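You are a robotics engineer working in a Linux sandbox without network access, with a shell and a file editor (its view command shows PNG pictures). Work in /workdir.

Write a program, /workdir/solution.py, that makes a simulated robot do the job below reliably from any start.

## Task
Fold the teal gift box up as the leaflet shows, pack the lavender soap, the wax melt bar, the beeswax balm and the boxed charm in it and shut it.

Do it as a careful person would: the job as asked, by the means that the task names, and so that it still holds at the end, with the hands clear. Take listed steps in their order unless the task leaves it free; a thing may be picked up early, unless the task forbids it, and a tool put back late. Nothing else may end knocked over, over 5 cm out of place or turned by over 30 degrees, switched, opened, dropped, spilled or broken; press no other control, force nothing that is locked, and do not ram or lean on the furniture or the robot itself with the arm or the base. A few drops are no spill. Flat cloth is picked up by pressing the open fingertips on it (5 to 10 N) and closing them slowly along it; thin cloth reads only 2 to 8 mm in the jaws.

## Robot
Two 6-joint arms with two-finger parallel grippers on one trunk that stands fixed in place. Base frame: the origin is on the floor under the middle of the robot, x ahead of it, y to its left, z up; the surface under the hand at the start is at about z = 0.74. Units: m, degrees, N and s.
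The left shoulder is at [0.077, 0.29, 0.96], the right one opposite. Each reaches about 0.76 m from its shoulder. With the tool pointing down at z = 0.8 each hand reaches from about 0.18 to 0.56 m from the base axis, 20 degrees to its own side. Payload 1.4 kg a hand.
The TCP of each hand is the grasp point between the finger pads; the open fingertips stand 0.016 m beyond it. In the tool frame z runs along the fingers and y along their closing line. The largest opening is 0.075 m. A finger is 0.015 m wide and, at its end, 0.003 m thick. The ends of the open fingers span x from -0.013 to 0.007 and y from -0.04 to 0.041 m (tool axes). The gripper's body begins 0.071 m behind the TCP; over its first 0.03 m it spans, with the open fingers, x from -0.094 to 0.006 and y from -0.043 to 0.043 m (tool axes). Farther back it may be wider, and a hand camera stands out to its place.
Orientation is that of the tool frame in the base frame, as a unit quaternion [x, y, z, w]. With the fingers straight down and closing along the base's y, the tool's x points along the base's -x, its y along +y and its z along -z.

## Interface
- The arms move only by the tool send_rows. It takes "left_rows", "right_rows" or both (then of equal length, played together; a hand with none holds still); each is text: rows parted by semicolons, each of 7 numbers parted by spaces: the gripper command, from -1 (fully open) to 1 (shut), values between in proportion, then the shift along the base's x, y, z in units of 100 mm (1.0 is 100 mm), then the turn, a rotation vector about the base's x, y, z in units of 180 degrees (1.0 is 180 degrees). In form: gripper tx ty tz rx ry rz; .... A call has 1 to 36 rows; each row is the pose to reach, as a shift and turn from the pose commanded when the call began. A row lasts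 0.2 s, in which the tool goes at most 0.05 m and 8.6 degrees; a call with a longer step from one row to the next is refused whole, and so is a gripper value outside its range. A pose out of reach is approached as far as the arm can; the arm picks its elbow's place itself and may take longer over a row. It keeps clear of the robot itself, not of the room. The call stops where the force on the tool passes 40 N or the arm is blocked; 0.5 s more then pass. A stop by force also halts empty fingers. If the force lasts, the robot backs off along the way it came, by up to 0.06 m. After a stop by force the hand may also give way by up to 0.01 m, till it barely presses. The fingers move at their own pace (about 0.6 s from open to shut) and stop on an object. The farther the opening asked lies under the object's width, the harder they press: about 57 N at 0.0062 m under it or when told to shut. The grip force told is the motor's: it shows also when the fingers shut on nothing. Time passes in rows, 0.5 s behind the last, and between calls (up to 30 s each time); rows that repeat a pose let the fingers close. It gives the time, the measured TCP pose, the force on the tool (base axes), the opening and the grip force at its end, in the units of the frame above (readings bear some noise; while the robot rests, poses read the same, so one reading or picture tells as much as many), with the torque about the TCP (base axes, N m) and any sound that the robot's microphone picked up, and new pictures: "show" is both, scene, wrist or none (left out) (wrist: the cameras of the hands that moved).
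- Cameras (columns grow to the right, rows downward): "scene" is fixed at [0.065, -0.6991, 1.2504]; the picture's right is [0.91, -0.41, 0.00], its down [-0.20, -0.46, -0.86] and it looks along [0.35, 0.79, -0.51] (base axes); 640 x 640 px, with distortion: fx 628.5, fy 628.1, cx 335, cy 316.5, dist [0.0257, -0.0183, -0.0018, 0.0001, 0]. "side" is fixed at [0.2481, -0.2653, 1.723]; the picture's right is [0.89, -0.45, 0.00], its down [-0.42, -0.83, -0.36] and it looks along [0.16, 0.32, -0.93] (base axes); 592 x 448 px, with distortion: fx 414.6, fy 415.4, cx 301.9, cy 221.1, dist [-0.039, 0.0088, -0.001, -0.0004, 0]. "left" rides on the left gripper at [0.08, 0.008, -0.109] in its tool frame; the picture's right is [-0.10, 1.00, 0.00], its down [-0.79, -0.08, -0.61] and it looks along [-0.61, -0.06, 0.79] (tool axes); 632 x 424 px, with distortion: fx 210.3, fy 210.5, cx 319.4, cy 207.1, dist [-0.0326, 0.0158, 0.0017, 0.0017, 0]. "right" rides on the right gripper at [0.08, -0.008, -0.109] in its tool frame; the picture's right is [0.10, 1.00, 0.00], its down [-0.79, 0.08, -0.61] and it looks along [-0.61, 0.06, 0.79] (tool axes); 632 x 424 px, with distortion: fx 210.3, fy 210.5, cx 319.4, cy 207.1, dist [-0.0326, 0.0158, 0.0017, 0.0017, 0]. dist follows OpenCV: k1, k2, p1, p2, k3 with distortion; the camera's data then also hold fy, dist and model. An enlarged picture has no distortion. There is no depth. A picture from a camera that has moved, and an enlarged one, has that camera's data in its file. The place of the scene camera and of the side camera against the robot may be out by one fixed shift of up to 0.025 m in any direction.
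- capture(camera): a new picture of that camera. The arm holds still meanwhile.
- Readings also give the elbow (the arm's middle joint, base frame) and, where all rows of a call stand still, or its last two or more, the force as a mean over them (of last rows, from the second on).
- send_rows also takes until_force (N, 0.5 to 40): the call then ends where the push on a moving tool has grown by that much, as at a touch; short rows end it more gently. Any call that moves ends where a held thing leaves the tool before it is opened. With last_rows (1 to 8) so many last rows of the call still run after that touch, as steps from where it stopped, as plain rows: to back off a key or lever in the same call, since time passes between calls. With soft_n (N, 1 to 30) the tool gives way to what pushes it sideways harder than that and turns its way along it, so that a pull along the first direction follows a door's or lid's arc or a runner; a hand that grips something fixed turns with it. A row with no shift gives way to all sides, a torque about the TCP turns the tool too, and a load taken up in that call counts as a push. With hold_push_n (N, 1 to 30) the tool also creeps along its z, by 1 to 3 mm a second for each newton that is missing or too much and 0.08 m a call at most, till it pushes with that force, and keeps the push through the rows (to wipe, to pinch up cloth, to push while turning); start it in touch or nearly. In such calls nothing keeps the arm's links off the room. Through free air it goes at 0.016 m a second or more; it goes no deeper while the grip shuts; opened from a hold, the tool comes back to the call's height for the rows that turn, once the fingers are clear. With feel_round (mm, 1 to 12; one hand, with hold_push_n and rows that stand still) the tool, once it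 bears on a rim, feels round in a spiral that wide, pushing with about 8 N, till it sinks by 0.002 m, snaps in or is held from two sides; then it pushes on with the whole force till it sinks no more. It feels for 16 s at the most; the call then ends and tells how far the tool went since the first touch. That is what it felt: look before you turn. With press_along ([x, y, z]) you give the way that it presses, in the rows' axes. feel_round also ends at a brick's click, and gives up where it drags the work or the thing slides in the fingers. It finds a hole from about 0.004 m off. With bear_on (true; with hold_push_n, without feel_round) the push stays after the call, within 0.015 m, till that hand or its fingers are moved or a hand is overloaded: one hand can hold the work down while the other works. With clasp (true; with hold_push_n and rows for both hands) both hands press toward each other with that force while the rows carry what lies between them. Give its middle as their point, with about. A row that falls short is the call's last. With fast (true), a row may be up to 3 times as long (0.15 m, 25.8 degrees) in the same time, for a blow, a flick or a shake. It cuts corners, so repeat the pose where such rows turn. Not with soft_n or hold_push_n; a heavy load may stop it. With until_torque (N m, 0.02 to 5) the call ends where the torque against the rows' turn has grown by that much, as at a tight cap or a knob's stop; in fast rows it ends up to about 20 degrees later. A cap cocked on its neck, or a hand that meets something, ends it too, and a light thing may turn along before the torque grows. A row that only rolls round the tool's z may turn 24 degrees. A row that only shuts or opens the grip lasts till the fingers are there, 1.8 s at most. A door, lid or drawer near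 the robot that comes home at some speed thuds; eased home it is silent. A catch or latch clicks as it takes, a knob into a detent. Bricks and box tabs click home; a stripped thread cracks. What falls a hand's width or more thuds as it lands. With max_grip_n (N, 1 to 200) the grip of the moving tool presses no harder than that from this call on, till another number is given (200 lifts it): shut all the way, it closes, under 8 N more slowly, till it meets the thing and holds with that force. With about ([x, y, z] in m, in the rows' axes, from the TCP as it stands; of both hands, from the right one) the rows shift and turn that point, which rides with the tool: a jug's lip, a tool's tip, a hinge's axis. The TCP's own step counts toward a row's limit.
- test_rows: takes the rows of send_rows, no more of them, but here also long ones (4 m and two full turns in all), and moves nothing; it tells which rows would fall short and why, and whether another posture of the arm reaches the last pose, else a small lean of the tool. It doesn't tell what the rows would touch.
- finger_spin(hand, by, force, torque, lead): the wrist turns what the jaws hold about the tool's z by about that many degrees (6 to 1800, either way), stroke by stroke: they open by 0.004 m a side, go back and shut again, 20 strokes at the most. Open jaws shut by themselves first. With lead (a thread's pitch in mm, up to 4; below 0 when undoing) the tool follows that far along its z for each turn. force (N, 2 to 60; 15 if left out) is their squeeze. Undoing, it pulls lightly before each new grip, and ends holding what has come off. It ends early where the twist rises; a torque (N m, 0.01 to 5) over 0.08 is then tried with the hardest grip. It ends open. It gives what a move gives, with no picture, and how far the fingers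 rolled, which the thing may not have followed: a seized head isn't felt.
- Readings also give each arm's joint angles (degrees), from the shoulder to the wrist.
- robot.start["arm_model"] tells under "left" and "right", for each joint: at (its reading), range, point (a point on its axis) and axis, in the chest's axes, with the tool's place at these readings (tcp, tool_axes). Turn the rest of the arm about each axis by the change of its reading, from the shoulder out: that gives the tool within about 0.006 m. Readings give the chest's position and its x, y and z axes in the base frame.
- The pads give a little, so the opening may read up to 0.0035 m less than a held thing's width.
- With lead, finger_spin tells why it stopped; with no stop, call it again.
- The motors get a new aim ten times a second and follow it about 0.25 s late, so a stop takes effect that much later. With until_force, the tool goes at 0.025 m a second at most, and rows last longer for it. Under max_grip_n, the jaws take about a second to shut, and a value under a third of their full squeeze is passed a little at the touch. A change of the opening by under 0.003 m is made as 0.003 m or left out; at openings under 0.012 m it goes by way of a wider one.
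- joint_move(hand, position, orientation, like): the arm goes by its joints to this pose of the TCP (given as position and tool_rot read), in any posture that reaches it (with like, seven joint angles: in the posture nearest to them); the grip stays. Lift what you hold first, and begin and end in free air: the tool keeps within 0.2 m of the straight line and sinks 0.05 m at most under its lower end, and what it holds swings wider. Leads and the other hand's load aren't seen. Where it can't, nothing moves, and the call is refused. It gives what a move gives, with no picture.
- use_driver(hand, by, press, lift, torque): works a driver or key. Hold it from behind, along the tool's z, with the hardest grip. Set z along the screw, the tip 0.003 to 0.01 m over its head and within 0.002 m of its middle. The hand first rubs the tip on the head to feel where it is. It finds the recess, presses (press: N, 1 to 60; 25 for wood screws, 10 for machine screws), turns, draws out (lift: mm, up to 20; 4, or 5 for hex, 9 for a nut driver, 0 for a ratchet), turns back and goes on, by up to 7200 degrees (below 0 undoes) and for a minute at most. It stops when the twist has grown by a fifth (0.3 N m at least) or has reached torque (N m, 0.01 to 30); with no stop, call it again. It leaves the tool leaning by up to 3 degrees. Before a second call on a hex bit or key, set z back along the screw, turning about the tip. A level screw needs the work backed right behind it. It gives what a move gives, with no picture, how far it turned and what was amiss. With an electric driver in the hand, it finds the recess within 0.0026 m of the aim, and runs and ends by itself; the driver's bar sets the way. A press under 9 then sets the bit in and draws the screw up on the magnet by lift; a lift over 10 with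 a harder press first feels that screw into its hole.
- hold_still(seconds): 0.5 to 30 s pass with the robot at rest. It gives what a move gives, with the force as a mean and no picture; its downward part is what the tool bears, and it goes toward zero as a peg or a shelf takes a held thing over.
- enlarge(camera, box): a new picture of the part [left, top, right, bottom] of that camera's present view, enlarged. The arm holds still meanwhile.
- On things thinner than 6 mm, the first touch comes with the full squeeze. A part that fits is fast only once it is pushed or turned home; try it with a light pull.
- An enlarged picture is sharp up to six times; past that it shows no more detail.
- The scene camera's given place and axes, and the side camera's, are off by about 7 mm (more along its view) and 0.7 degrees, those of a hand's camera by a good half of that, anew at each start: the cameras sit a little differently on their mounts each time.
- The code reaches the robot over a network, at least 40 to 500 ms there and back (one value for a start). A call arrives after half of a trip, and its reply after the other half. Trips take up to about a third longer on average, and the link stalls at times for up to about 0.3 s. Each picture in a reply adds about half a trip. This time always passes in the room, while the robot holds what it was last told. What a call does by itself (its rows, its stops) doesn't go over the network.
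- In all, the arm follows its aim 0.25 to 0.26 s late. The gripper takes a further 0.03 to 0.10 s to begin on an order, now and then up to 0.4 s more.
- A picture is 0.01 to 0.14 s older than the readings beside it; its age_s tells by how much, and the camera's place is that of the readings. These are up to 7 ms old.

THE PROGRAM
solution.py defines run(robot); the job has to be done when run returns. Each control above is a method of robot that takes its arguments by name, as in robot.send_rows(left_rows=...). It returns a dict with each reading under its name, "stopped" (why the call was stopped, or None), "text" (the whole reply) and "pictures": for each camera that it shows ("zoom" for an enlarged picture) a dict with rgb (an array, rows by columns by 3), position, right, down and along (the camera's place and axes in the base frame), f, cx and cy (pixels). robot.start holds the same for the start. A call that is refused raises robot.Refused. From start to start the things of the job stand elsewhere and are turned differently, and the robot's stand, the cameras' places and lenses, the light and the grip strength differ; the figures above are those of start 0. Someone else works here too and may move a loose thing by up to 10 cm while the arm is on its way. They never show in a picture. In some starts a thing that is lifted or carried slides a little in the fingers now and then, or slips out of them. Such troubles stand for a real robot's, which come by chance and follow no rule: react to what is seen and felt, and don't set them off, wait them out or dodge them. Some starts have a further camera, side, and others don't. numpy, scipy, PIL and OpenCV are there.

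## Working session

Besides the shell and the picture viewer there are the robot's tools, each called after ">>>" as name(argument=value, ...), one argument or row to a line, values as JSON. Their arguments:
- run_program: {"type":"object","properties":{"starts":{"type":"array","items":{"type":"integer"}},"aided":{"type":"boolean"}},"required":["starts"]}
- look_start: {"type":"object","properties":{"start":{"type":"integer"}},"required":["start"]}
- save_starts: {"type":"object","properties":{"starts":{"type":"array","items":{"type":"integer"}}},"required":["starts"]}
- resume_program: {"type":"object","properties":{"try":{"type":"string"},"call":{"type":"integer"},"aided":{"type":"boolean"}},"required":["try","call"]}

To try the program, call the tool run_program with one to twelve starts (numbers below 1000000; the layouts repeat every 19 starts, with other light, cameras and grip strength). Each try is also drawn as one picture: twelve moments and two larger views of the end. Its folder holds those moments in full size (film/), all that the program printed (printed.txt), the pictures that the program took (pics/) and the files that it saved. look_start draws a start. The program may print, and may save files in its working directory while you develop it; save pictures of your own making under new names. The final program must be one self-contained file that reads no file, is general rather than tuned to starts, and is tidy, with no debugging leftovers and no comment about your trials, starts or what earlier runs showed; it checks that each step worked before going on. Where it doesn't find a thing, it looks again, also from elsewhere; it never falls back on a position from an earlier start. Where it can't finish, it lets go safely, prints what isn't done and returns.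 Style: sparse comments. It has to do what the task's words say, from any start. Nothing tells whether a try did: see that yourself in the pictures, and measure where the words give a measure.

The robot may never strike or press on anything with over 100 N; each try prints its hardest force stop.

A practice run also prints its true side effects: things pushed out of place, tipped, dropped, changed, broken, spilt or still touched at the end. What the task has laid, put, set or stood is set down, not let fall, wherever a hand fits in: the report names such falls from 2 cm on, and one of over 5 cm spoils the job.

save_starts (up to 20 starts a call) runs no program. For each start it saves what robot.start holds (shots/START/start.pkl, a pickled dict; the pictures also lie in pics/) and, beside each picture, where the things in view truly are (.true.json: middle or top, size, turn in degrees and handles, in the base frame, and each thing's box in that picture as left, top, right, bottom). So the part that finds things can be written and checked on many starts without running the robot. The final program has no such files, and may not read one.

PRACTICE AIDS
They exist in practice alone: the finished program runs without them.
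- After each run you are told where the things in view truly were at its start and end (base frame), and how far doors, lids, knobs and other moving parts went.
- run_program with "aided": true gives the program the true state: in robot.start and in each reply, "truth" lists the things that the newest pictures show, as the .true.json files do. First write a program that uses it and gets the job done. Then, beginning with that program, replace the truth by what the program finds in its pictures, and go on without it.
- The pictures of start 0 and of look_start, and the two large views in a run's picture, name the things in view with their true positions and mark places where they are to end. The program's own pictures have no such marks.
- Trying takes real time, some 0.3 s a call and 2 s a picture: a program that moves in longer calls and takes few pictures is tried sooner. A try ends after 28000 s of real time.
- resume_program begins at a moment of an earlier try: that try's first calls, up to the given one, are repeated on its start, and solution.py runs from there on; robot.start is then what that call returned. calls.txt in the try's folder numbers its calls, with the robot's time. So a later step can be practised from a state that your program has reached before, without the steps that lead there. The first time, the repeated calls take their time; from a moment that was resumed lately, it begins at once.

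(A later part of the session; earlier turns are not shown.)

```bash
cd /workdir/dev; cat p4_box.py p5_rig.py
```

```text
X, Y, Z = np.eye(3)


def mirrored(outline):
    return [(x, -y) for x, y in outline[::-1]]


def whole(half):
    return half + mirrored(half)


def blank_panels():
    """Name: parent, a point on the crease, outward direction, outline, holes; in mm, x toward the lid."""
    slot = [(-72.7, 32), (-72.7, 69), (-68, 69), (-68, 32)]
    panels = {
        'base': (None, (0, 0), X, whole([(76.5, 91.5), (-76.5, 91.5)]), slot, mirrored(slot)),
        'front wall': ('base', (-76.5, 0), -X, whole([(-76.5, 93.5), (-123, 93.5)])),
        'wall top': ('front wall', (-121.6, 0), -X, whole([(-121.6, 89.5), (-128.5, 89.5)])),
        'inner wall': ('wall top', (-128.5, 0), -X,
                       whole([(-128.5, 89), (-173, 86.7), (-173, 68), (-176, 66.5), (-176, 34.5), (-173, 33)])),
        'back wall': ('base', (76.5, 0), X, whole([(123.5, 92.5), (76.5, 92.5)])),
        'lid': ('back wall', (121.5, 0), X, whole([(268, 88.3), (121.5, 88.3)])),
        'lid flap': ('lid', (264.5, 0), X, whole([(305, 71), (264.5, 83.5)]))}
    paired = {
        'side': ('base', (0, 91.5), Y, [(74.5, 91.5), (74.5, 137.3), (-74.5, 137.3), (-74.5, 91.5)]),
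        'front ear': ('side', (-73.2, 91.5), -X,
                      [(-73.2, 95.5), (-73.2, 135.5), (-112.5, 135.5), (-133, 125.5), (-133, 95.5)]),
        'back ear': ('side', (73.2, 91.5), X, [(127, 95.5), (127, 125.5), (107, 135.5), (73.2, 135.5), (73.2, 95.5)]),
        'lid wing': ('lid', (195, 87), Y, [(260.5, 87), (247, 125), (171, 125), (155.5, 117), (143, 108.5),
                                           (135.5, 101), (131, 94), (130, 87)])}
    for side, sign in SIGN.items():
        for name, (parent, (x, y), out, outline) in paired.items():
            panels[f'{side} {name}'] = (f'{side} side' if parent == 'side' else parent, (x, y * sign),
                                        out * [1, sign, 1], outline if sign > 0 else mirrored(outline))
    return panels


class Panel:
    def __init__(self, parent, crease, out, *contours):
        self.parent, self.out, self.axis = parent, out, np.cross(out, Z)
        self.crease = np.r_[MM * np.array(crease), CARD / 2]
        self.contours = [np.c_[MM * np.array(contour), np.full(len(contour), CARD / 2)] for contour in contours]
        outline = self.contours[0]
        self.length = ((outline - self.crease) @ out).max()
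        self.rim = np.vstack([np.linspace(a, b, 2 + int(np.linalg.norm(b - a) / 0.012))[1:]
                              for a, b in zip(outline, np.roll(outline, -1, 0))])
        self.stencil = np.zeros((640, 1280), np.uint8)
        cv2.fillPoly(self.stencil, [np.int32(np.round(2 * np.array(contour) + [640, 320])) for contour in contours], 1)

    def covers(self, points):
        cells = np.clip(np.round(points[:, :2] * 2000 + [640, 320]), 0, [1279, 639]).astype(int)
        return self.stencil[cells[:, 1], cells[:, 0]] > 0


PANELS = {name: Panel(*spec) for name, spec in blank_panels().items()}


class Box:
    def __init__(self, pose, angles=None):
        self.pose = pose
        self.angles = dict.fromkeys(PANELS, 0.0) | (angles or {})

    def bent(self, angles):
        return Box(self.pose, self.angles | angles)

    def frames(self):
        frames = {None: self.pose}
        for name, panel in PANELS.items():
            frames[name] = frames[panel.parent] @ about(panel.crease, turn(panel.axis * np.radians(self.angles[name])))
        return frames

    def balls(self, without=()):
        frames = self.frames()
        points = np.vstack([carry(frames[name], panel.rim) for name, panel in PANELS.items() if name not in without])
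        return np.c_[points, np.full(len(points), CARD / 2)]

    def at(self, x, y, z=0):
        return carry(self.pose, MM * np.array([x, y, z]))

    def way(self, direction):
        return self.pose[:3, :3] @ direction

OPEN = 0.075
Aim = namedtuple('Aim', 'pose opening force')


class Trouble(Exception):
    pass


def other(hand):
    return SIDES[hand == 'left']


def heading(v):
    return np.degrees(np.arctan2(v[1], v[0]))


def attitude(yaw, lean=(0, 0, 0)):
    """Fingers down with their wide edge toward yaw; then the hand leans over by the vector lean (degrees)."""
    return turn(np.radians(np.cross(Z, lean))) @ rz(yaw) @ DOWN


def fingertip(R, opening, finger):
    """The lowest point of a rounded fingertip, in tool axes."""
    down = unit([-R[2, 0], 0, max(-R[2, 2], 0.2)])
    return np.array([0.0005 + 0.003 * np.clip(down[0] / 0.14, -1, 1), finger * (opening / 2 + 0.0005), 0.0135]) \
        + 0.0025 * down


def tip_at(point, R, opening=0.0, finger=0, force=(0, 0, 0)):
    return Aim(frame(point - R @ fingertip(R, opening, finger), R), opening, np.array(force, float))


def tip_of(aim, finger=0):
    return carry(aim.pose, fingertip(aim.pose[:3, :3], aim.opening, finger))


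def tool_at(pose, opening=OPEN, force=(0, 0, 0)):
    return Aim(pose, opening, np.array(force, float))


class Rig:
    """Moves the two arms, with feed-forward for their friction and for the push that is asked for."""

    def __init__(self, robot):
        self.robot = robot
        self.arms = {hand: Arm(hand, robot.start) for hand in SIDES}
        self.box = None
        self.clutter = {}
        self.clicks = 0

    def call(self, name, **arguments):
        reply = getattr(self.robot, name)(**arguments)
        self.clicks += str(reply.get('heard', '')).count('click')
        if 'left_position' in reply:
            for arm in self.arms.values():
                arm.read(reply)
        return reply

    def send(self, steps, **options):
        """Plays, for each hand, a list of (joint order, opening)."""
        rows = {hand: [] for hand in steps}
        last = {hand: self.arms[hand].order for hand in steps}
        for step in zip(*steps.values()):
            gaps = [gap(self.arms[hand].fk(last[hand]), self.arms[hand].fk(q)) for hand, (q, _) in zip(steps, step)]
            parts = 1 + int(max(max(np.linalg.norm(d[:3]) / 0.045, np.linalg.norm(d[3:]) / 0.14) for d in gaps))
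            for hand, (q, opening) in zip(steps, step):
                rows[hand] += [(between, opening) for between in np.linspace(last[hand], q, parts + 1)[1:]]
                last[hand] = q
        for first in range(0, len(next(iter(rows.values()))), 36):
            texts = {hand + '_rows': self.arms[hand].rows(rows[hand][first:first + 36]) for hand in rows}
            reply = self.call('send_rows', **texts, **options)
            if reply['stopped']:
                for arm in self.arms.values():
                    arm.slacken()
                raise Trouble(reply['stopped'])
            for hand in rows:
                self.arms[hand].adrift |= f'{hand} hand out of reach' in reply['text']
            if any(self.arms[hand].adrift for hand in rows):
                raise Trouble('a hand fell short')

    def resync(self, hand):
        """Rows are relative, so after one that fell short the command is set afresh."""
        arm = self.arms[hand]
        like = np.insert(np.degrees(arm.order), 2, 0.0)
        self.call('joint_move', hand=hand, position=arm.sent[:3, 3].tolist(),
                  orientation=Rotation.from_matrix(arm.sent[:3, :3]).as_quat().tolist(), like=like.tolist())
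        arm.adrift = False

    def move(self, paths, step=0.03, hold=0):
        """Takes each hand in straight lines through its aims."""
        last = {hand: self.arms[hand].aim() for hand in paths}
        fine = {hand: [] for hand in paths}
        for aims in zip(*paths.values()):
            gaps = [gap(last[hand].pose, aim.pose) for hand, aim in zip(paths, aims)]
            parts = max(max(np.linalg.norm(d[:3]) / step, np.linalg.norm(d[3:]) / 0.1,
                            np.linalg.norm(aim.force - last[hand].force) / 3 - 0.99, 0.1)
                        for hand, d, aim in zip(paths, gaps, aims))
            for hand, d, aim in zip(paths, gaps, aims):
                a, last[hand] = last[hand], aim
                fine[hand] += [Aim(nudged(a.pose, d * s), a.opening + s * (aim.opening - a.opening),
                                   a.force + s * (aim.force - a.force))
                               for s in np.linspace(0, 1, 1 + int(np.ceil(parts)))[1:]]
        joints = {hand: self.joints(hand, fine[hand], self.arms[hand].goal) for hand in paths}
        if None in joints.values():
            raise Trouble('a hand cannot reach there')
        steps = {hand: [self.arms[hand].head_for(q, aim.opening, aim.force) for q, aim in zip(joints[hand], fine[hand])]
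                 for hand in paths}
        self.send({hand: rows + rows[-1:] * hold for hand, rows in steps.items()})

    def settle(self, hand, tries=2):
        """Trims away what friction leaves between the goal and the readings."""
        arm = self.arms[hand]
        for _ in range(tries):
            error = gap(arm.fk(arm.q), arm.fk(arm.goal))
            if np.linalg.norm(error[:3]) < 0.0008 and np.linalg.norm(error[3:]) < 0.02:
                return
            way = np.clip((arm.goal - arm.q) / np.radians(0.12), -1, 1)
            over = np.clip((arm.order - arm.q) * way, 0.8 * arm.FRICTION, 1.8 * arm.FRICTION)
            order = np.where(np.abs(way) < 1, arm.order + (arm.goal - arm.q) / 2, arm.goal + way * over)
            arm.drag = np.clip((order - arm.goal) / arm.FRICTION, -1, 1)
            self.send({hand: [(order, arm.width)] * 3})

    def grip(self, hand, opening, squeeze=None):
        arm = self.arms[hand]
        arm.width = opening
        self.send({hand: [(arm.order, opening)]}, **({'max_grip_n': squeeze} if squeeze else {}))

    def rise(self, hand, height):
        """Eases off where the hand is, then lifts it."""
        arm = self.arms[hand]
        here = arm.pose()
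        for back in (0, 0.5, 1):
            above = frame(height * (Z + back * unit((arm.points[0] - here[:3, 3]) * [1, 1, 0]))) @ here
            if self.joints(hand, [tool_at(above)], arm.q):
                break
        self.move({hand: [tool_at(pose, arm.width) for pose in (here, above)]}, hold=2)

    def tip(self, hand, finger=0):
        return tip_of(tool_at(self.arms[hand].pose(), self.arms[hand].opening), finger)

    def obstacles(self, box=None):
        box = box or self.box
        return np.vstack([np.empty((0, 4)), *self.clutter.values()] + ([box.balls()] if box else []))

    def room(self, hand, q, opening, obstacles):
        balls, as_read = (body(self.arms[hand], q, opening, k) for k in (False, True))
        return min(off_trunk(balls), off_trunk(as_read), off_table(balls), apart(balls, obstacles))

    def joints(self, hand, aims, q=None):
        """Joint readings along these aims, or None if one is out of reach."""
        arm, found = self.arms[hand], []
        for aim in aims:
            q = arm.solve(aim.pose, arm.seed(aim.pose) if q is None else q)
            if q is None:
                return None
            found.append(q)
        return found

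    def travel(self, hand, aim, hold=0):
        """Goes to the aim through free air, round the box and the other arm."""
        arm, partner = self.arms[hand], self.arms[other(hand)]
        arm.local = np.zeros(6)
        ends = self.joints(hand, [aim])
        if ends is None:
            raise Trouble(f'the {hand} hand cannot reach there')
        if arm.adrift:
            self.resync(hand)
        start, end = arm.goal, ends[0]
        obstacles = np.vstack([self.obstacles()] + [body(partner, partner.q, partner.opening),
                                                    body(partner, partner.order, partner.opening, True)])
        opening = max(arm.opening, aim.opening)
        need = min(0.025, *(self.room(hand, q, opening, obstacles) - 0.002 for q in (start, end)))

        def free(a, b):
            between = np.linspace(a, b, 3 + int(np.abs(b - a).max() / 0.06))[1:-1]
            return all(self.room(hand, q, opening, obstacles) > need for q in between)

        def lifted(q, shift):
            pose = arm.pose(q)
            return arm.solve(frame(pose[:3, 3] + shift, pose[:3, :3]), q)

        out = Y * SIGN[hand]
        shifts = [0.04 * Z, 0.09 * Z, 0.06 * (Z + out), 0.1 * Z + 0.14 * out, 0.14 * Z - 0.05 * X, 0.05 * (Z + X)]
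        stops = [q for q in (lifted(q, shift) for q in (start, end) for shift in shifts) if q is not None]
        stops += self.joints(hand, [rest_aim(hand)])
        route = shortest([start, end] + stops, free)
        if route is None:
            raise Trouble(f'the {hand} hand finds no way')
        rows = [arm.head_for(q, aim.opening, np.zeros(3)) for a, b in zip(route, route[1:])
                for q in np.linspace(a, b, 2 + int(np.abs(b - a).max() / 0.13))[1:]]
        self.send({hand: rows + rows[-1:] * hold})


def rest_aim(hand):
    return tool_at(frame([0.33, 0.3 * SIGN[hand], 0.93], DOWN))


def shortest(stops, free):
    """The shortest chain of free joint moves from stops[0] to stops[1]."""
    queue, done = [(0.0, [0])], set()
    while queue:
        cost, chain = heapq.heappop(queue)
        here = chain[-1]
        if here in done or len(chain) > 1 and not free(stops[chain[-2]], stops[here]):
            continue
        if here == 1:
            return [stops[k] for k in chain]
        done.add(here)
        for k in set(range(len(stops))) - done:
            heapq.heappush(queue, (cost + np.abs(stops[k] - stops[here]).max() + 0.05, chain + [k]))
    return None
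```

```bash
cd /workdir/dev; cat p7_fold.py
```

```text
Plan = namedtuple('Plan', 'score hand stroke balls ordered', defaults=(None, None, None, None))
SET = 0.56


def level(v):
    return unit(v * [1, 1, 0])


def ramp(x, xs, ys):
    return float(np.interp(x, xs, ys))


def rated(rig, hand, stroke, obstacles):
    """Scores a stroke by its nearness to joint limits and obstacles; 1 is comfortable."""
    arm, aims = rig.arms[hand], stroke.keys()
    joints = rig.joints(hand, aims)
    if joints is None:
        return Plan(-9)
    # The robot keeps its commands, not just its arms, clear of itself; a push is commanded well past the touch.
    orders = [arm.pushing(q, aim.force) for q, aim in zip(joints, aims)]
    balls = np.array([body(arm, q, aim.opening) for q, aim in zip(joints, aims)])
    ordered = np.array([body(arm, q, aim.opening, True) for q, aim in zip(orders, aims)])
    solid = np.vstack(balls[:, :-2 * len(FINGER)])
    room = min(off_trunk(np.vstack(balls)), off_trunk(np.vstack(ordered)), off_table(solid), apart(solid, obstacles))
    room = min([room] + [apart(balls[k], obstacles) + 0.006 for k in getattr(stroke, 'UNTOUCHED', ())])
    score = min(1, min(map(arm.margin, joints)) / 12, 0.3 + min(map(arm.margin, orders)) / 8, 0.4 + room / 0.025)
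    return Plan(score - stroke.cost, hand, stroke, balls, ordered)


def best(plans, what):
    plan = max(plans, key=lambda plan: plan.score, default=Plan(-9))
    if plan.score < -0.3:
        raise Trouble(f'no hand can {what}')
    return plan


class Pin:
    """Shut fingers that hold the card down."""

    def __init__(self, spot, R, weight, cost):
        self.spot, self.R, self.weight, self.cost = spot, R, weight, cost

    def aim(self, height, weight=0.0):
        return tip_at(self.spot + Z * height, self.R, force=-weight * Z)

    def keys(self):
        return [self.aim(0.06), self.aim(0, self.weight)]


def plan_pin(rig, work, spots, weight, box):
    hand, plans = other(work.hand), []
    standing = rig.obstacles(box)
    standing = standing[standing[:, 2] + standing[:, 3] > TABLE + 0.01]
    for rank, spot in enumerate(spots):
        reach = (spot - rig.arms[hand].points[0]) * [1, 1, 0]
        away, force = level(spot - work.balls[1, -1, :3]), bearable(rig.arms[hand], spot, weight)
        for yaw, lean, pitch in itertools.product((0, -45, 45, -90, 90), (10, 20, 30), (-10, 0, 10, 20)):
            R = attitude(heading(reach) + yaw, lean * away - pitch * unit(reach))
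            pin = Pin(spot, R, force, 0.05 * rank + abs(yaw) / 1000 + (1 + R[2, 2]) * 1.5)
            plan = rated(rig, hand, pin, standing)
            if plan.score > -0.3:
                ordered = apart(plan.ordered[1], np.vstack(work.ordered))
                room = min(ordered / 0.025, apart(plan.balls[1], np.vstack(work.balls)) / 0.03,
                           0.5 + apart(np.vstack(plan.balls), standing) / 0.015)
                plans.append(plan._replace(score=min(plan.score, room - pin.cost)))
    return best(plans, 'hold the card down')


def make_way(rig, plan):
    hand = other(plan.hand)
    arm = rig.arms[hand]
    if apart(body(arm, arm.q, arm.opening), np.vstack([*plan.balls, *plan.ordered])) < 0.025:
        rig.travel(hand, rest_aim(hand))


def press(rig, plan):
    pin = plan.stroke
    make_way(rig, plan)
    rig.travel(plan.hand, pin.aim(0.06))
    rig.move({plan.hand: [pin.aim(0.008)]})
    rig.move({plan.hand: [pin.aim(0), pin.aim(0, pin.weight)]}, step=0.008)


def let_up(rig, plan):
    rig.move({plan.hand: [plan.stroke.aim(0), plan.stroke.aim(0.06)]}, step=0.02)


class Fold:
    """A stroke across a crease that lies on the table; finger is the one on the outside."""
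    ALONG = 0, -0.02, 0.02

    def __init__(self, box, name, top, along, finger, pitch):
        panel = PANELS[name]
        self.recipe = name, top, along, finger, pitch
        self.out, self.axis = box.way(panel.out), box.way(panel.axis)
        self.crease = carry(box.pose, panel.crease) + along * self.axis
        self.length = panel.length
        self.top, self.finger, self.pitch = top, finger, pitch
        self.cost = abs(along) * 3 + abs(pitch - 8) / 300

    def attitude(self, lean):
        z = -turn(self.axis * np.radians(-lean)) @ Z
        y = self.finger * np.cross(self.axis, z)
        return np.stack([np.cross(y, z), y, z], 1) @ ry(-self.pitch)

    def radial(self, angle):
        return turn(self.axis * np.radians(angle)) @ self.out

    def way(self, angle):
        return self.radial(angle + 90)


def plan_fold(rig, kind, name, top):
    obstacles = rig.obstacles()
    return best([rated(rig, hand, kind(rig.box, name, top, along, finger, pitch), obstacles)
                 for hand in SIDES for finger in (-1, 1) for along in kind.ALONG
                 for pitch in (-5, 8, 15, 22, 29, 35)], 'fold the ' + name)


def bearable(arm, spot, weight):
    """The push, up to this weight, that the arm's shoulder can give at that spot."""
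    return min(weight, 10 / np.linalg.norm((spot - arm.points[0])[:2]))


class Pry(Fold):
    """The inner finger pins the card, the outer one grips the cut edge, and the hand rolls the panel off the table."""
    INSIDE = 0.013

    def aim(self, roll, slack=0.01, up=0.0, weight=0.0, inward=0.0):
        point = self.crease - self.INSIDE * self.out + (CARD / 2 + up) * Z
        return tip_at(point, self.attitude(2.7 - roll), self.length + self.INSIDE + slack, -self.finger,
                      -weight * Z - inward * self.out)

    def rolled(self, roll, weight):
        return self.aim(roll, -0.003, 0, weight, weight * ramp(roll, [0, 20], [0.22, 0.26]))._replace(opening=0.0)

    def keys(self):
        return [self.aim(0, up=0.05), self.aim(0, weight=25), self.rolled(self.top, 25), self.aim(self.top / 2, up=0.05)]


def lift_edge(rig, hand, pry):
    arm = rig.arms[hand]
    weight = bearable(arm, pry.crease, 28)
    rig.move({hand: [pry.aim(0, up=0.008)]})
    rig.settle(hand)
    rig.move({hand: [pry.aim(0), pry.aim(0, weight=weight), pry.aim(0, 0.003, weight=weight)]}, step=0.005)
    try:
        rig.grip(hand, 0.0, weight / 2)
        rig.move({hand: [pry.rolled(0, weight)]})
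        rig.grip(hand, 0.0, 0.85 * weight)
        for rolls in np.array_split(np.arange(2, pry.top + 1, 2), 2):
            rig.move({hand: [pry.rolled(roll, weight) for roll in rolls]})
            rig.say('  rolled', arm.opening)
            if arm.opening < pry.length - 0.006:
                return False
        rig.call('hold_still', seconds=2)
        rig.move({hand: [pry.rolled(pry.top / 2, weight)]})
        return True
    finally:
        arm.width = max(arm.opening, pry.length) + 0.012
        rig.rise(hand, 0.05)


class Flip(Fold):
    """The outer finger hooks under a lifted edge and turns the panel over its crease."""
    OPENING = 0.03
    DEPTH = 0.008

    @property
    def radius(self):
        return self.length - self.DEPTH

    def place(self, out, up, force=(0, 0, 0), lean=15):
        point = self.crease + self.out * out + Z * (up - CARD / 2)
        return tip_at(point, self.attitude(lean), self.OPENING, self.finger, force)

    def aim(self, angle, force=0.0, back=0.0):
        lean = ramp(angle, [25, 60], [18, 30])
        point = self.length * self.radial(angle) - self.DEPTH * self.radial(max(angle, 90 - lean))
        push = self.way(angle) - ramp(angle, [10, 30, 60], [1.2, 0.7, 0.15]) * self.radial(angle)
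        push *= force * ramp(angle, [15, 30, 50, 75], [1, 1.35, 1.35, 1])
        return self.place(point @ self.out + back, max(point[2] + CARD / 2, 0.001), push, lean)

    def keys(self):
        return [self.place(self.length + 0.01, 0.06), self.aim(10, back=0.012), self.aim(40, 7), self.aim(90, 6),
                self.aim(self.top, 8), self.place(0.035, 0.07, lean=30)]


def sweep(rig, hand, stroke, start, force, most):
    """Leads a fold on in short steps, pushing harder where the fingertip trails; gives the angle reached."""
    goal = angle = start
    for _ in range(14):
        last, goal = goal, min(max(angle + 22, goal), stroke.top)
        rig.move({hand: [stroke.aim(a, force) for a in np.linspace(last, goal, 4)[1:]]}, step=0.02)
        trail, way = tip_of(stroke.aim(goal), stroke.finger) - rig.tip(hand, stroke.finger), stroke.way(goal)
        lag = trail @ way
        rig.say('  sweep', round(goal), round(force, 1), np.round([lag, trail @ np.cross(way, stroke.axis)], 4) * 1000)
        if np.linalg.norm(trail - max(lag, 0) * way) > 0.022:
            return None
        angle = goal - np.degrees(lag / stroke.radius)
        if goal == stroke.top and lag < 0.0015:
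            break
        force = float(np.clip(force + 0.7 * lag / rig.arms[hand].give(way), 0, most))
    return angle


def turn_over(rig, hand, flip, angle, seconds):
    """Hooks the finger under the lifted edge, overfolds the panel and lets it spring back."""
    rig.move({hand: [flip.aim(angle, back=0.012), flip.aim(angle), flip.aim(angle + 2, 3)]}, step=0.008)
    if sweep(rig, hand, flip, angle + 2, 5, 12) is None:
        rig.rise(hand, 0.05)
        return
    rig.call('hold_still', seconds=seconds)
    rig.move({hand: [flip.aim(flip.top - 20, 2)] + [flip.aim(a) for a in np.arange(flip.top - 40, 55, -20)]
              + [flip.place(0.035, 0.045, lean=30), flip.place(0.035, 0.07, lean=30)]}, step=0.02, hold=2)


def astride(frames, name, place, finger, lean):
    """The tool pose with a standing panel between the fingertips, leaning in the panel's plane."""
    y = finger * frames[name][:3, 2]
    z = turn(np.radians(np.cross(Z, lean))) @ -Z
    z = unit(z - y * (z @ y))
    return frame(carry(frames[name], place) - 0.016 * z, np.stack([np.cross(y, z), y, z], 1))


def toward_shoulder(rig, hand, point):
    return level(rig.arms[hand].points[0] - point)


class Roll(Fold):
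    """The inner finger leads the front up, over the ears and down inside, while the outer one backs the wall."""
    ALONG = 0,
    SPAN = 0.046

    def place(self, inward, up, lean, opening=0.0, force=(0, 0, 0)):
        point = self.crease - inward * self.out + (up - CARD / 2) * Z
        return tip_at(point, self.attitude(lean), opening, -self.finger, force)

    def lead(self, angle):
        """Leads the inner wall, which bends before the rest as it rises, to this angle from the table."""
        wall = ramp(angle, [0, 15, 100, 115], [0, 3, 85, 89])
        point = 0.047 * self.radial(wall) + ramp(angle, [10, 70], [0.039, 0.034]) * self.radial(angle)
        push = ramp(angle, [95, 130], [3, 7]) * self.way(angle + ramp(angle, [110, 150], [0, 15]))
        return self.place(-point @ self.out, point[2] + 0.001, ramp(angle, [55, 115], [40, 22]),
                          ramp(angle, [70, 150], [0, self.SPAN]), push)

    def plunge(self, up, weight):
        return self.place(0.035, up, ramp(up, [0.015, 0.04], [0, 18]), self.SPAN,
                          weight * (0.3 * self.out - Z))

    def clamp(self, opening, up=0.008, lean=0, weight=0):
        return tip_at(self.crease - 0.0035 * self.out + up * Z, self.attitude(lean), opening, force=-weight * Z)

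    def keys(self):
        return [self.place(-0.11, 0.06, 20), self.place(-0.11, 0, 40), *map(self.lead, (10, 60, 110, 150, 180)),
                self.plunge(0.04, 10), self.clamp(0, lean=-15, weight=6), self.clamp(0.03, 0.07)]


def roll_over(rig, hand, roll):
    """Leads the front up, over the ears and down, and tells whether the fingers got astride the double wall."""
    rig.move({hand: [roll.place(-0.11, 0.001, 40), roll.place(-0.09, 0.001, 40)]}, step=0.008)
    rig.move({hand: [roll.lead(angle) for angle in range(10, 181, 10)]}, step=0.008)
    for weight in (5, 10, 16):
        rig.move({hand: [roll.plunge(0.04, weight + 3), roll.plunge(0.025, weight)]}, step=0.005)
        rig.say('plunge', weight, carry(invert(rig.box.pose), rig.tip(hand, -roll.finger)) * 1000)
        if rig.tip(hand, -roll.finger)[2] < TABLE + 0.028:
            rig.move({hand: [roll.plunge(0.014, 1), roll.clamp(0.02)]}, step=0.005)
            return True
    return False


def click_home(rig, hand, roll):
    """Squeezes the double wall and rolls the hand inward, which draws the tabs down into their slots."""
    rig.clicks = 0
    for squeeze, lean in ((45, -12), (55, -16)):
        rig.grip(hand, 0.0, squeeze)
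        rig.say('squeezed', rig.arms[hand].opening)
        rig.move({hand: [roll.clamp(0, lean=lean * share, weight=6) for share in (0.25, 0.5, 0.75, 1)]}, hold=3)
        rig.move({hand: [roll.clamp(0.025)]})
        if rig.clicks >= 2:
            break
    rig.move({hand: [roll.clamp(0.03, 0.07)]}, hold=2)
    return rig.clicks >= 2


class Tuck:
    """Shut fingertips swing an ear inward round its upright crease, pushing low down at first."""
    UNTOUCHED = 1,

    def __init__(self, box, name, top, skew, pitch):
        panel = PANELS[name]
        self.recipe = name, top, skew, pitch
        self.flat, self.out = box.way(panel.out), box.way(PANELS[panel.parent].out)
        self.axis = np.cross(self.out, self.flat)
        self.crease = carry(box.pose, panel.crease * [1, 1, 0]) + 0.001 * self.out
        self.top, self.finger, self.radius, self.start = top, 0, 0.036, box.angles[name] - 26
        self.yaw = heading(turn(self.axis * np.radians(skew)) @ self.flat)
        self.leans = [self.lean(angle, slack, pitch) for angle, slack in ((15, -0.2), (top, 0.4))]
        self.cost = sum(np.linalg.norm(lean) for lean in self.leans) / 150

    def way(self, angle):
        return turn(self.axis * np.radians(angle + 90)) @ self.flat

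    def lean(self, angle, slack, pitch):
        """The least lean at which the tip, not the finger's flank, meets the ear."""
        way = self.way(angle)
        for more in range(0, 60, 4):
            lean = pitch - more * way
            flanks = np.array([(x, y, -1) for x in (0, -0.8) for y in (-0.2, 0.2)]) @ attitude(self.yaw, lean).T
            if (flanks @ way / flanks[:, 2]).max() < slack:
                break
        return lean

    def aim(self, angle, force=0.0, up=0.0):
        s = ramp(angle, [25, self.top - 10], [0, 1])
        point = self.crease + self.way(angle - 90) * ramp(angle, [20, 70], [0.044, 0.036])
        return tip_at(point + Z * (up + ramp(angle, [25, 75], [0.013, 0.028])),
                      attitude(self.yaw, (1 - s) * self.leans[0] + s * self.leans[1]), force=force * self.way(angle))

    def keys(self):
        return [self.aim(self.start, up=0.05), self.aim(self.start), self.aim(40, 2.5), self.aim(80, 2.5),
                self.aim(self.top + 15, 3), self.aim(40, up=0.045)]


def plan_tuck(rig, box, name, top, hands=SIDES):
    obstacles, spot = rig.obstacles(box), carry(box.pose, PANELS[name].crease)
    return best([rated(rig, hand, Tuck(box, name, top, skew, pitch * toward_shoulder(rig, hand, spot)), obstacles)
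                 for hand in hands for skew in range(-120, 50, 15) for pitch in (-10, 0, 12, 24)],
                'fold the ' + name)


def swing_in(rig, hand, tuck, seconds):
    rig.move({hand: tuck.keys()[:2]})
    rig.move({hand: [tuck.aim(a, ramp(a - tuck.start, [18, 48], [0, 2.5])) for a in np.linspace(tuck.start, 80, 9)]},
             step=0.012)
    sweep(rig, hand, tuck, 80, 2, 6)
    rig.call('hold_still', seconds=seconds)
    rig.move({hand: [tuck.aim(a) for a in np.linspace(tuck.top, 40, 5)[1:]] + [tuck.aim(40, up=0.045)]}, step=0.02, hold=2)


class Haul:
    """A standing side wall serves as the handle by which the box slides over the table."""
    OPENING = 0.03

    def __init__(self, boxes, name, along, finger, lean):
        panel = PANELS[name]
        self.place = panel.crease + along * X + 0.02 * panel.out
        self.boxes, self.name, self.finger, self.lean = boxes, name, finger, lean
        self.cost = np.linalg.norm(lean) / 150 + abs(along - 0.025) * 2

    def aim(self, box, opening=0.0, up=0.0, weight=0.0):
        pose = astride(box.frames(), self.name, self.place, self.finger, self.lean)
        return tool_at(frame(up * Z) @ pose, opening, -weight * Z)

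    def keys(self):
        return [self.aim(self.boxes[0], self.OPENING, 0.05)] + [self.aim(box) for box in self.boxes[::2]] \
            + [self.aim(self.boxes[-1], self.OPENING, 0.05)]


def slide_path(box, pose, share):
    """Places of the box on its way to the pose, kept from swinging out beyond either end."""
    swing = wrap(heading(pose[:3, 0]) - heading(box.pose[:3, 0]))
    limit = max(box.balls()[:, 0].max(), Box(pose, box.angles).balls()[:, 0].max())
    boxes = []
    for s in np.linspace(0, share, 2 * int(abs(swing * share) / 25) + 3):
        here = frame(box.pose[:3, 3] + s * (pose[:3, 3] - box.pose[:3, 3]), rz(s * swing) @ box.pose[:3, :3])
        here[0, 3] -= max(0, Box(here, box.angles).balls()[:, 0].max() - limit)
        boxes.append(Box(here, box.angles))
    return boxes


def plan_haul(rig, box, pose, hands=SIDES):
    walls = [f'{side} side' for side in SIDES if box.angles[f'{side} side'] > 55]
    plans = []
    for share in (1, 0.7, 0.4):
        boxes = slide_path(box, pose, share)
        for hand, name, along, finger, lean in itertools.product(hands, walls, (0.025, -0.01), (-1, 1), (0, 15, 30)):
            haul = Haul(boxes, name, along, finger, lean * toward_shoulder(rig, hand, box.pose[:3, 3]))
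            haul.cost += (1 - share) * 0.4 + 0.3 * (share < 1)
            plans.append(rated(rig, hand, haul, np.empty((0, 4))))
    return best(plans, 'move the box')


def take_wall(rig, hand, haul, squeeze=25):
    rig.travel(hand, haul.aim(rig.box, haul.OPENING, 0.05), hold=2)
    rig.look(hand)
    rig.move({hand: [haul.aim(rig.box, haul.OPENING, 0.05), haul.aim(rig.box, haul.OPENING)]}, step=0.02)
    rig.grip(hand, 0.0, squeeze)
    rig.say('  grip', rig.arms[hand].opening)


def leave_wall(rig, hand, haul):
    rig.grip(hand, haul.OPENING)
    rig.move({hand: [haul.aim(rig.box, haul.OPENING, 0.05)]}, step=0.02, hold=2)
    rig.disturb(0.01)


def drag(rig, hand, haul):
    rig.travel(other(hand), rest_aim(other(hand)))
    take_wall(rig, hand, haul)
    rig.move({hand: [haul.aim(box) for box in haul.boxes[1:]]}, step=0.02, hold=2)
    rig.box = haul.boxes[-1]
    leave_wall(rig, hand, haul)
    rig.look(hand)


class Swing(Fold):
    """The inner finger leads the back wall up and the lid over; in the end the outer one backs the wall."""
    ALONG = 0,
    AJAR = 163

    def lead(self, angle, force=0.0, back=0.0, brace=0.0):
        """The angle is the lid's, from the table."""
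        radius = ramp(angle, [115, 160, 180], [0.125, 0.068, 0.064])
        point = self.crease + 0.045 * self.radial(ramp(angle, [0, 100, 110], [0, 88, 90])) + radius * self.radial(angle)
        return tip_at(point - (back + 0.002) * self.way(angle), self.attitude(ramp(angle, [60, 120], [40, 25])),
                      ramp(angle, [115, 150], [0, OPEN]), -self.finger, force * self.way(angle) - brace * self.out)

    def before(self, angle):
        aim = self.lead(angle, back=0.012)
        return aim._replace(pose=frame(0.04 * self.out) @ aim.pose)

    def keys(self):
        return [self.before(12)] + [self.lead(angle, 2) for angle in np.linspace(12, self.top, 6)]


class Nudge(Fold):
    """Shut fingertips, coming from the front, bend the flap of the nearly shut lid in over the front wall."""
    ALONG = 0,

    def __init__(self, box, *recipe):
        super().__init__(box, *recipe)
        self.box = box

    def guard(self, inward, up, weight=0.0):
        """Fingertips astride the wall's outer corner or, lower down, before its face."""
        return tip_at(self.crease - inward * self.out + (up - CARD / 2) * Z, self.attitude(35), 0.01, -self.finger,
                      -weight * (Z + 0.15 * self.out))

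    def aim(self, bend, lid=Swing.AJAR, force=0.0, back=0.0):
        flap = self.box.bent({'back wall': 90, 'lid': lid - 90, 'lid flap': bend}).frames()['lid flap']
        point = carry(flap, PANELS['lid flap'].crease + [0.027, 0, -0.004])
        return tip_at(point + back * self.out, self.attitude(30), force=force * flap[:3, 2])

    def keys(self):
        return [self.aim(55, back=0.035), self.aim(55), self.aim(self.top, force=4)]
```

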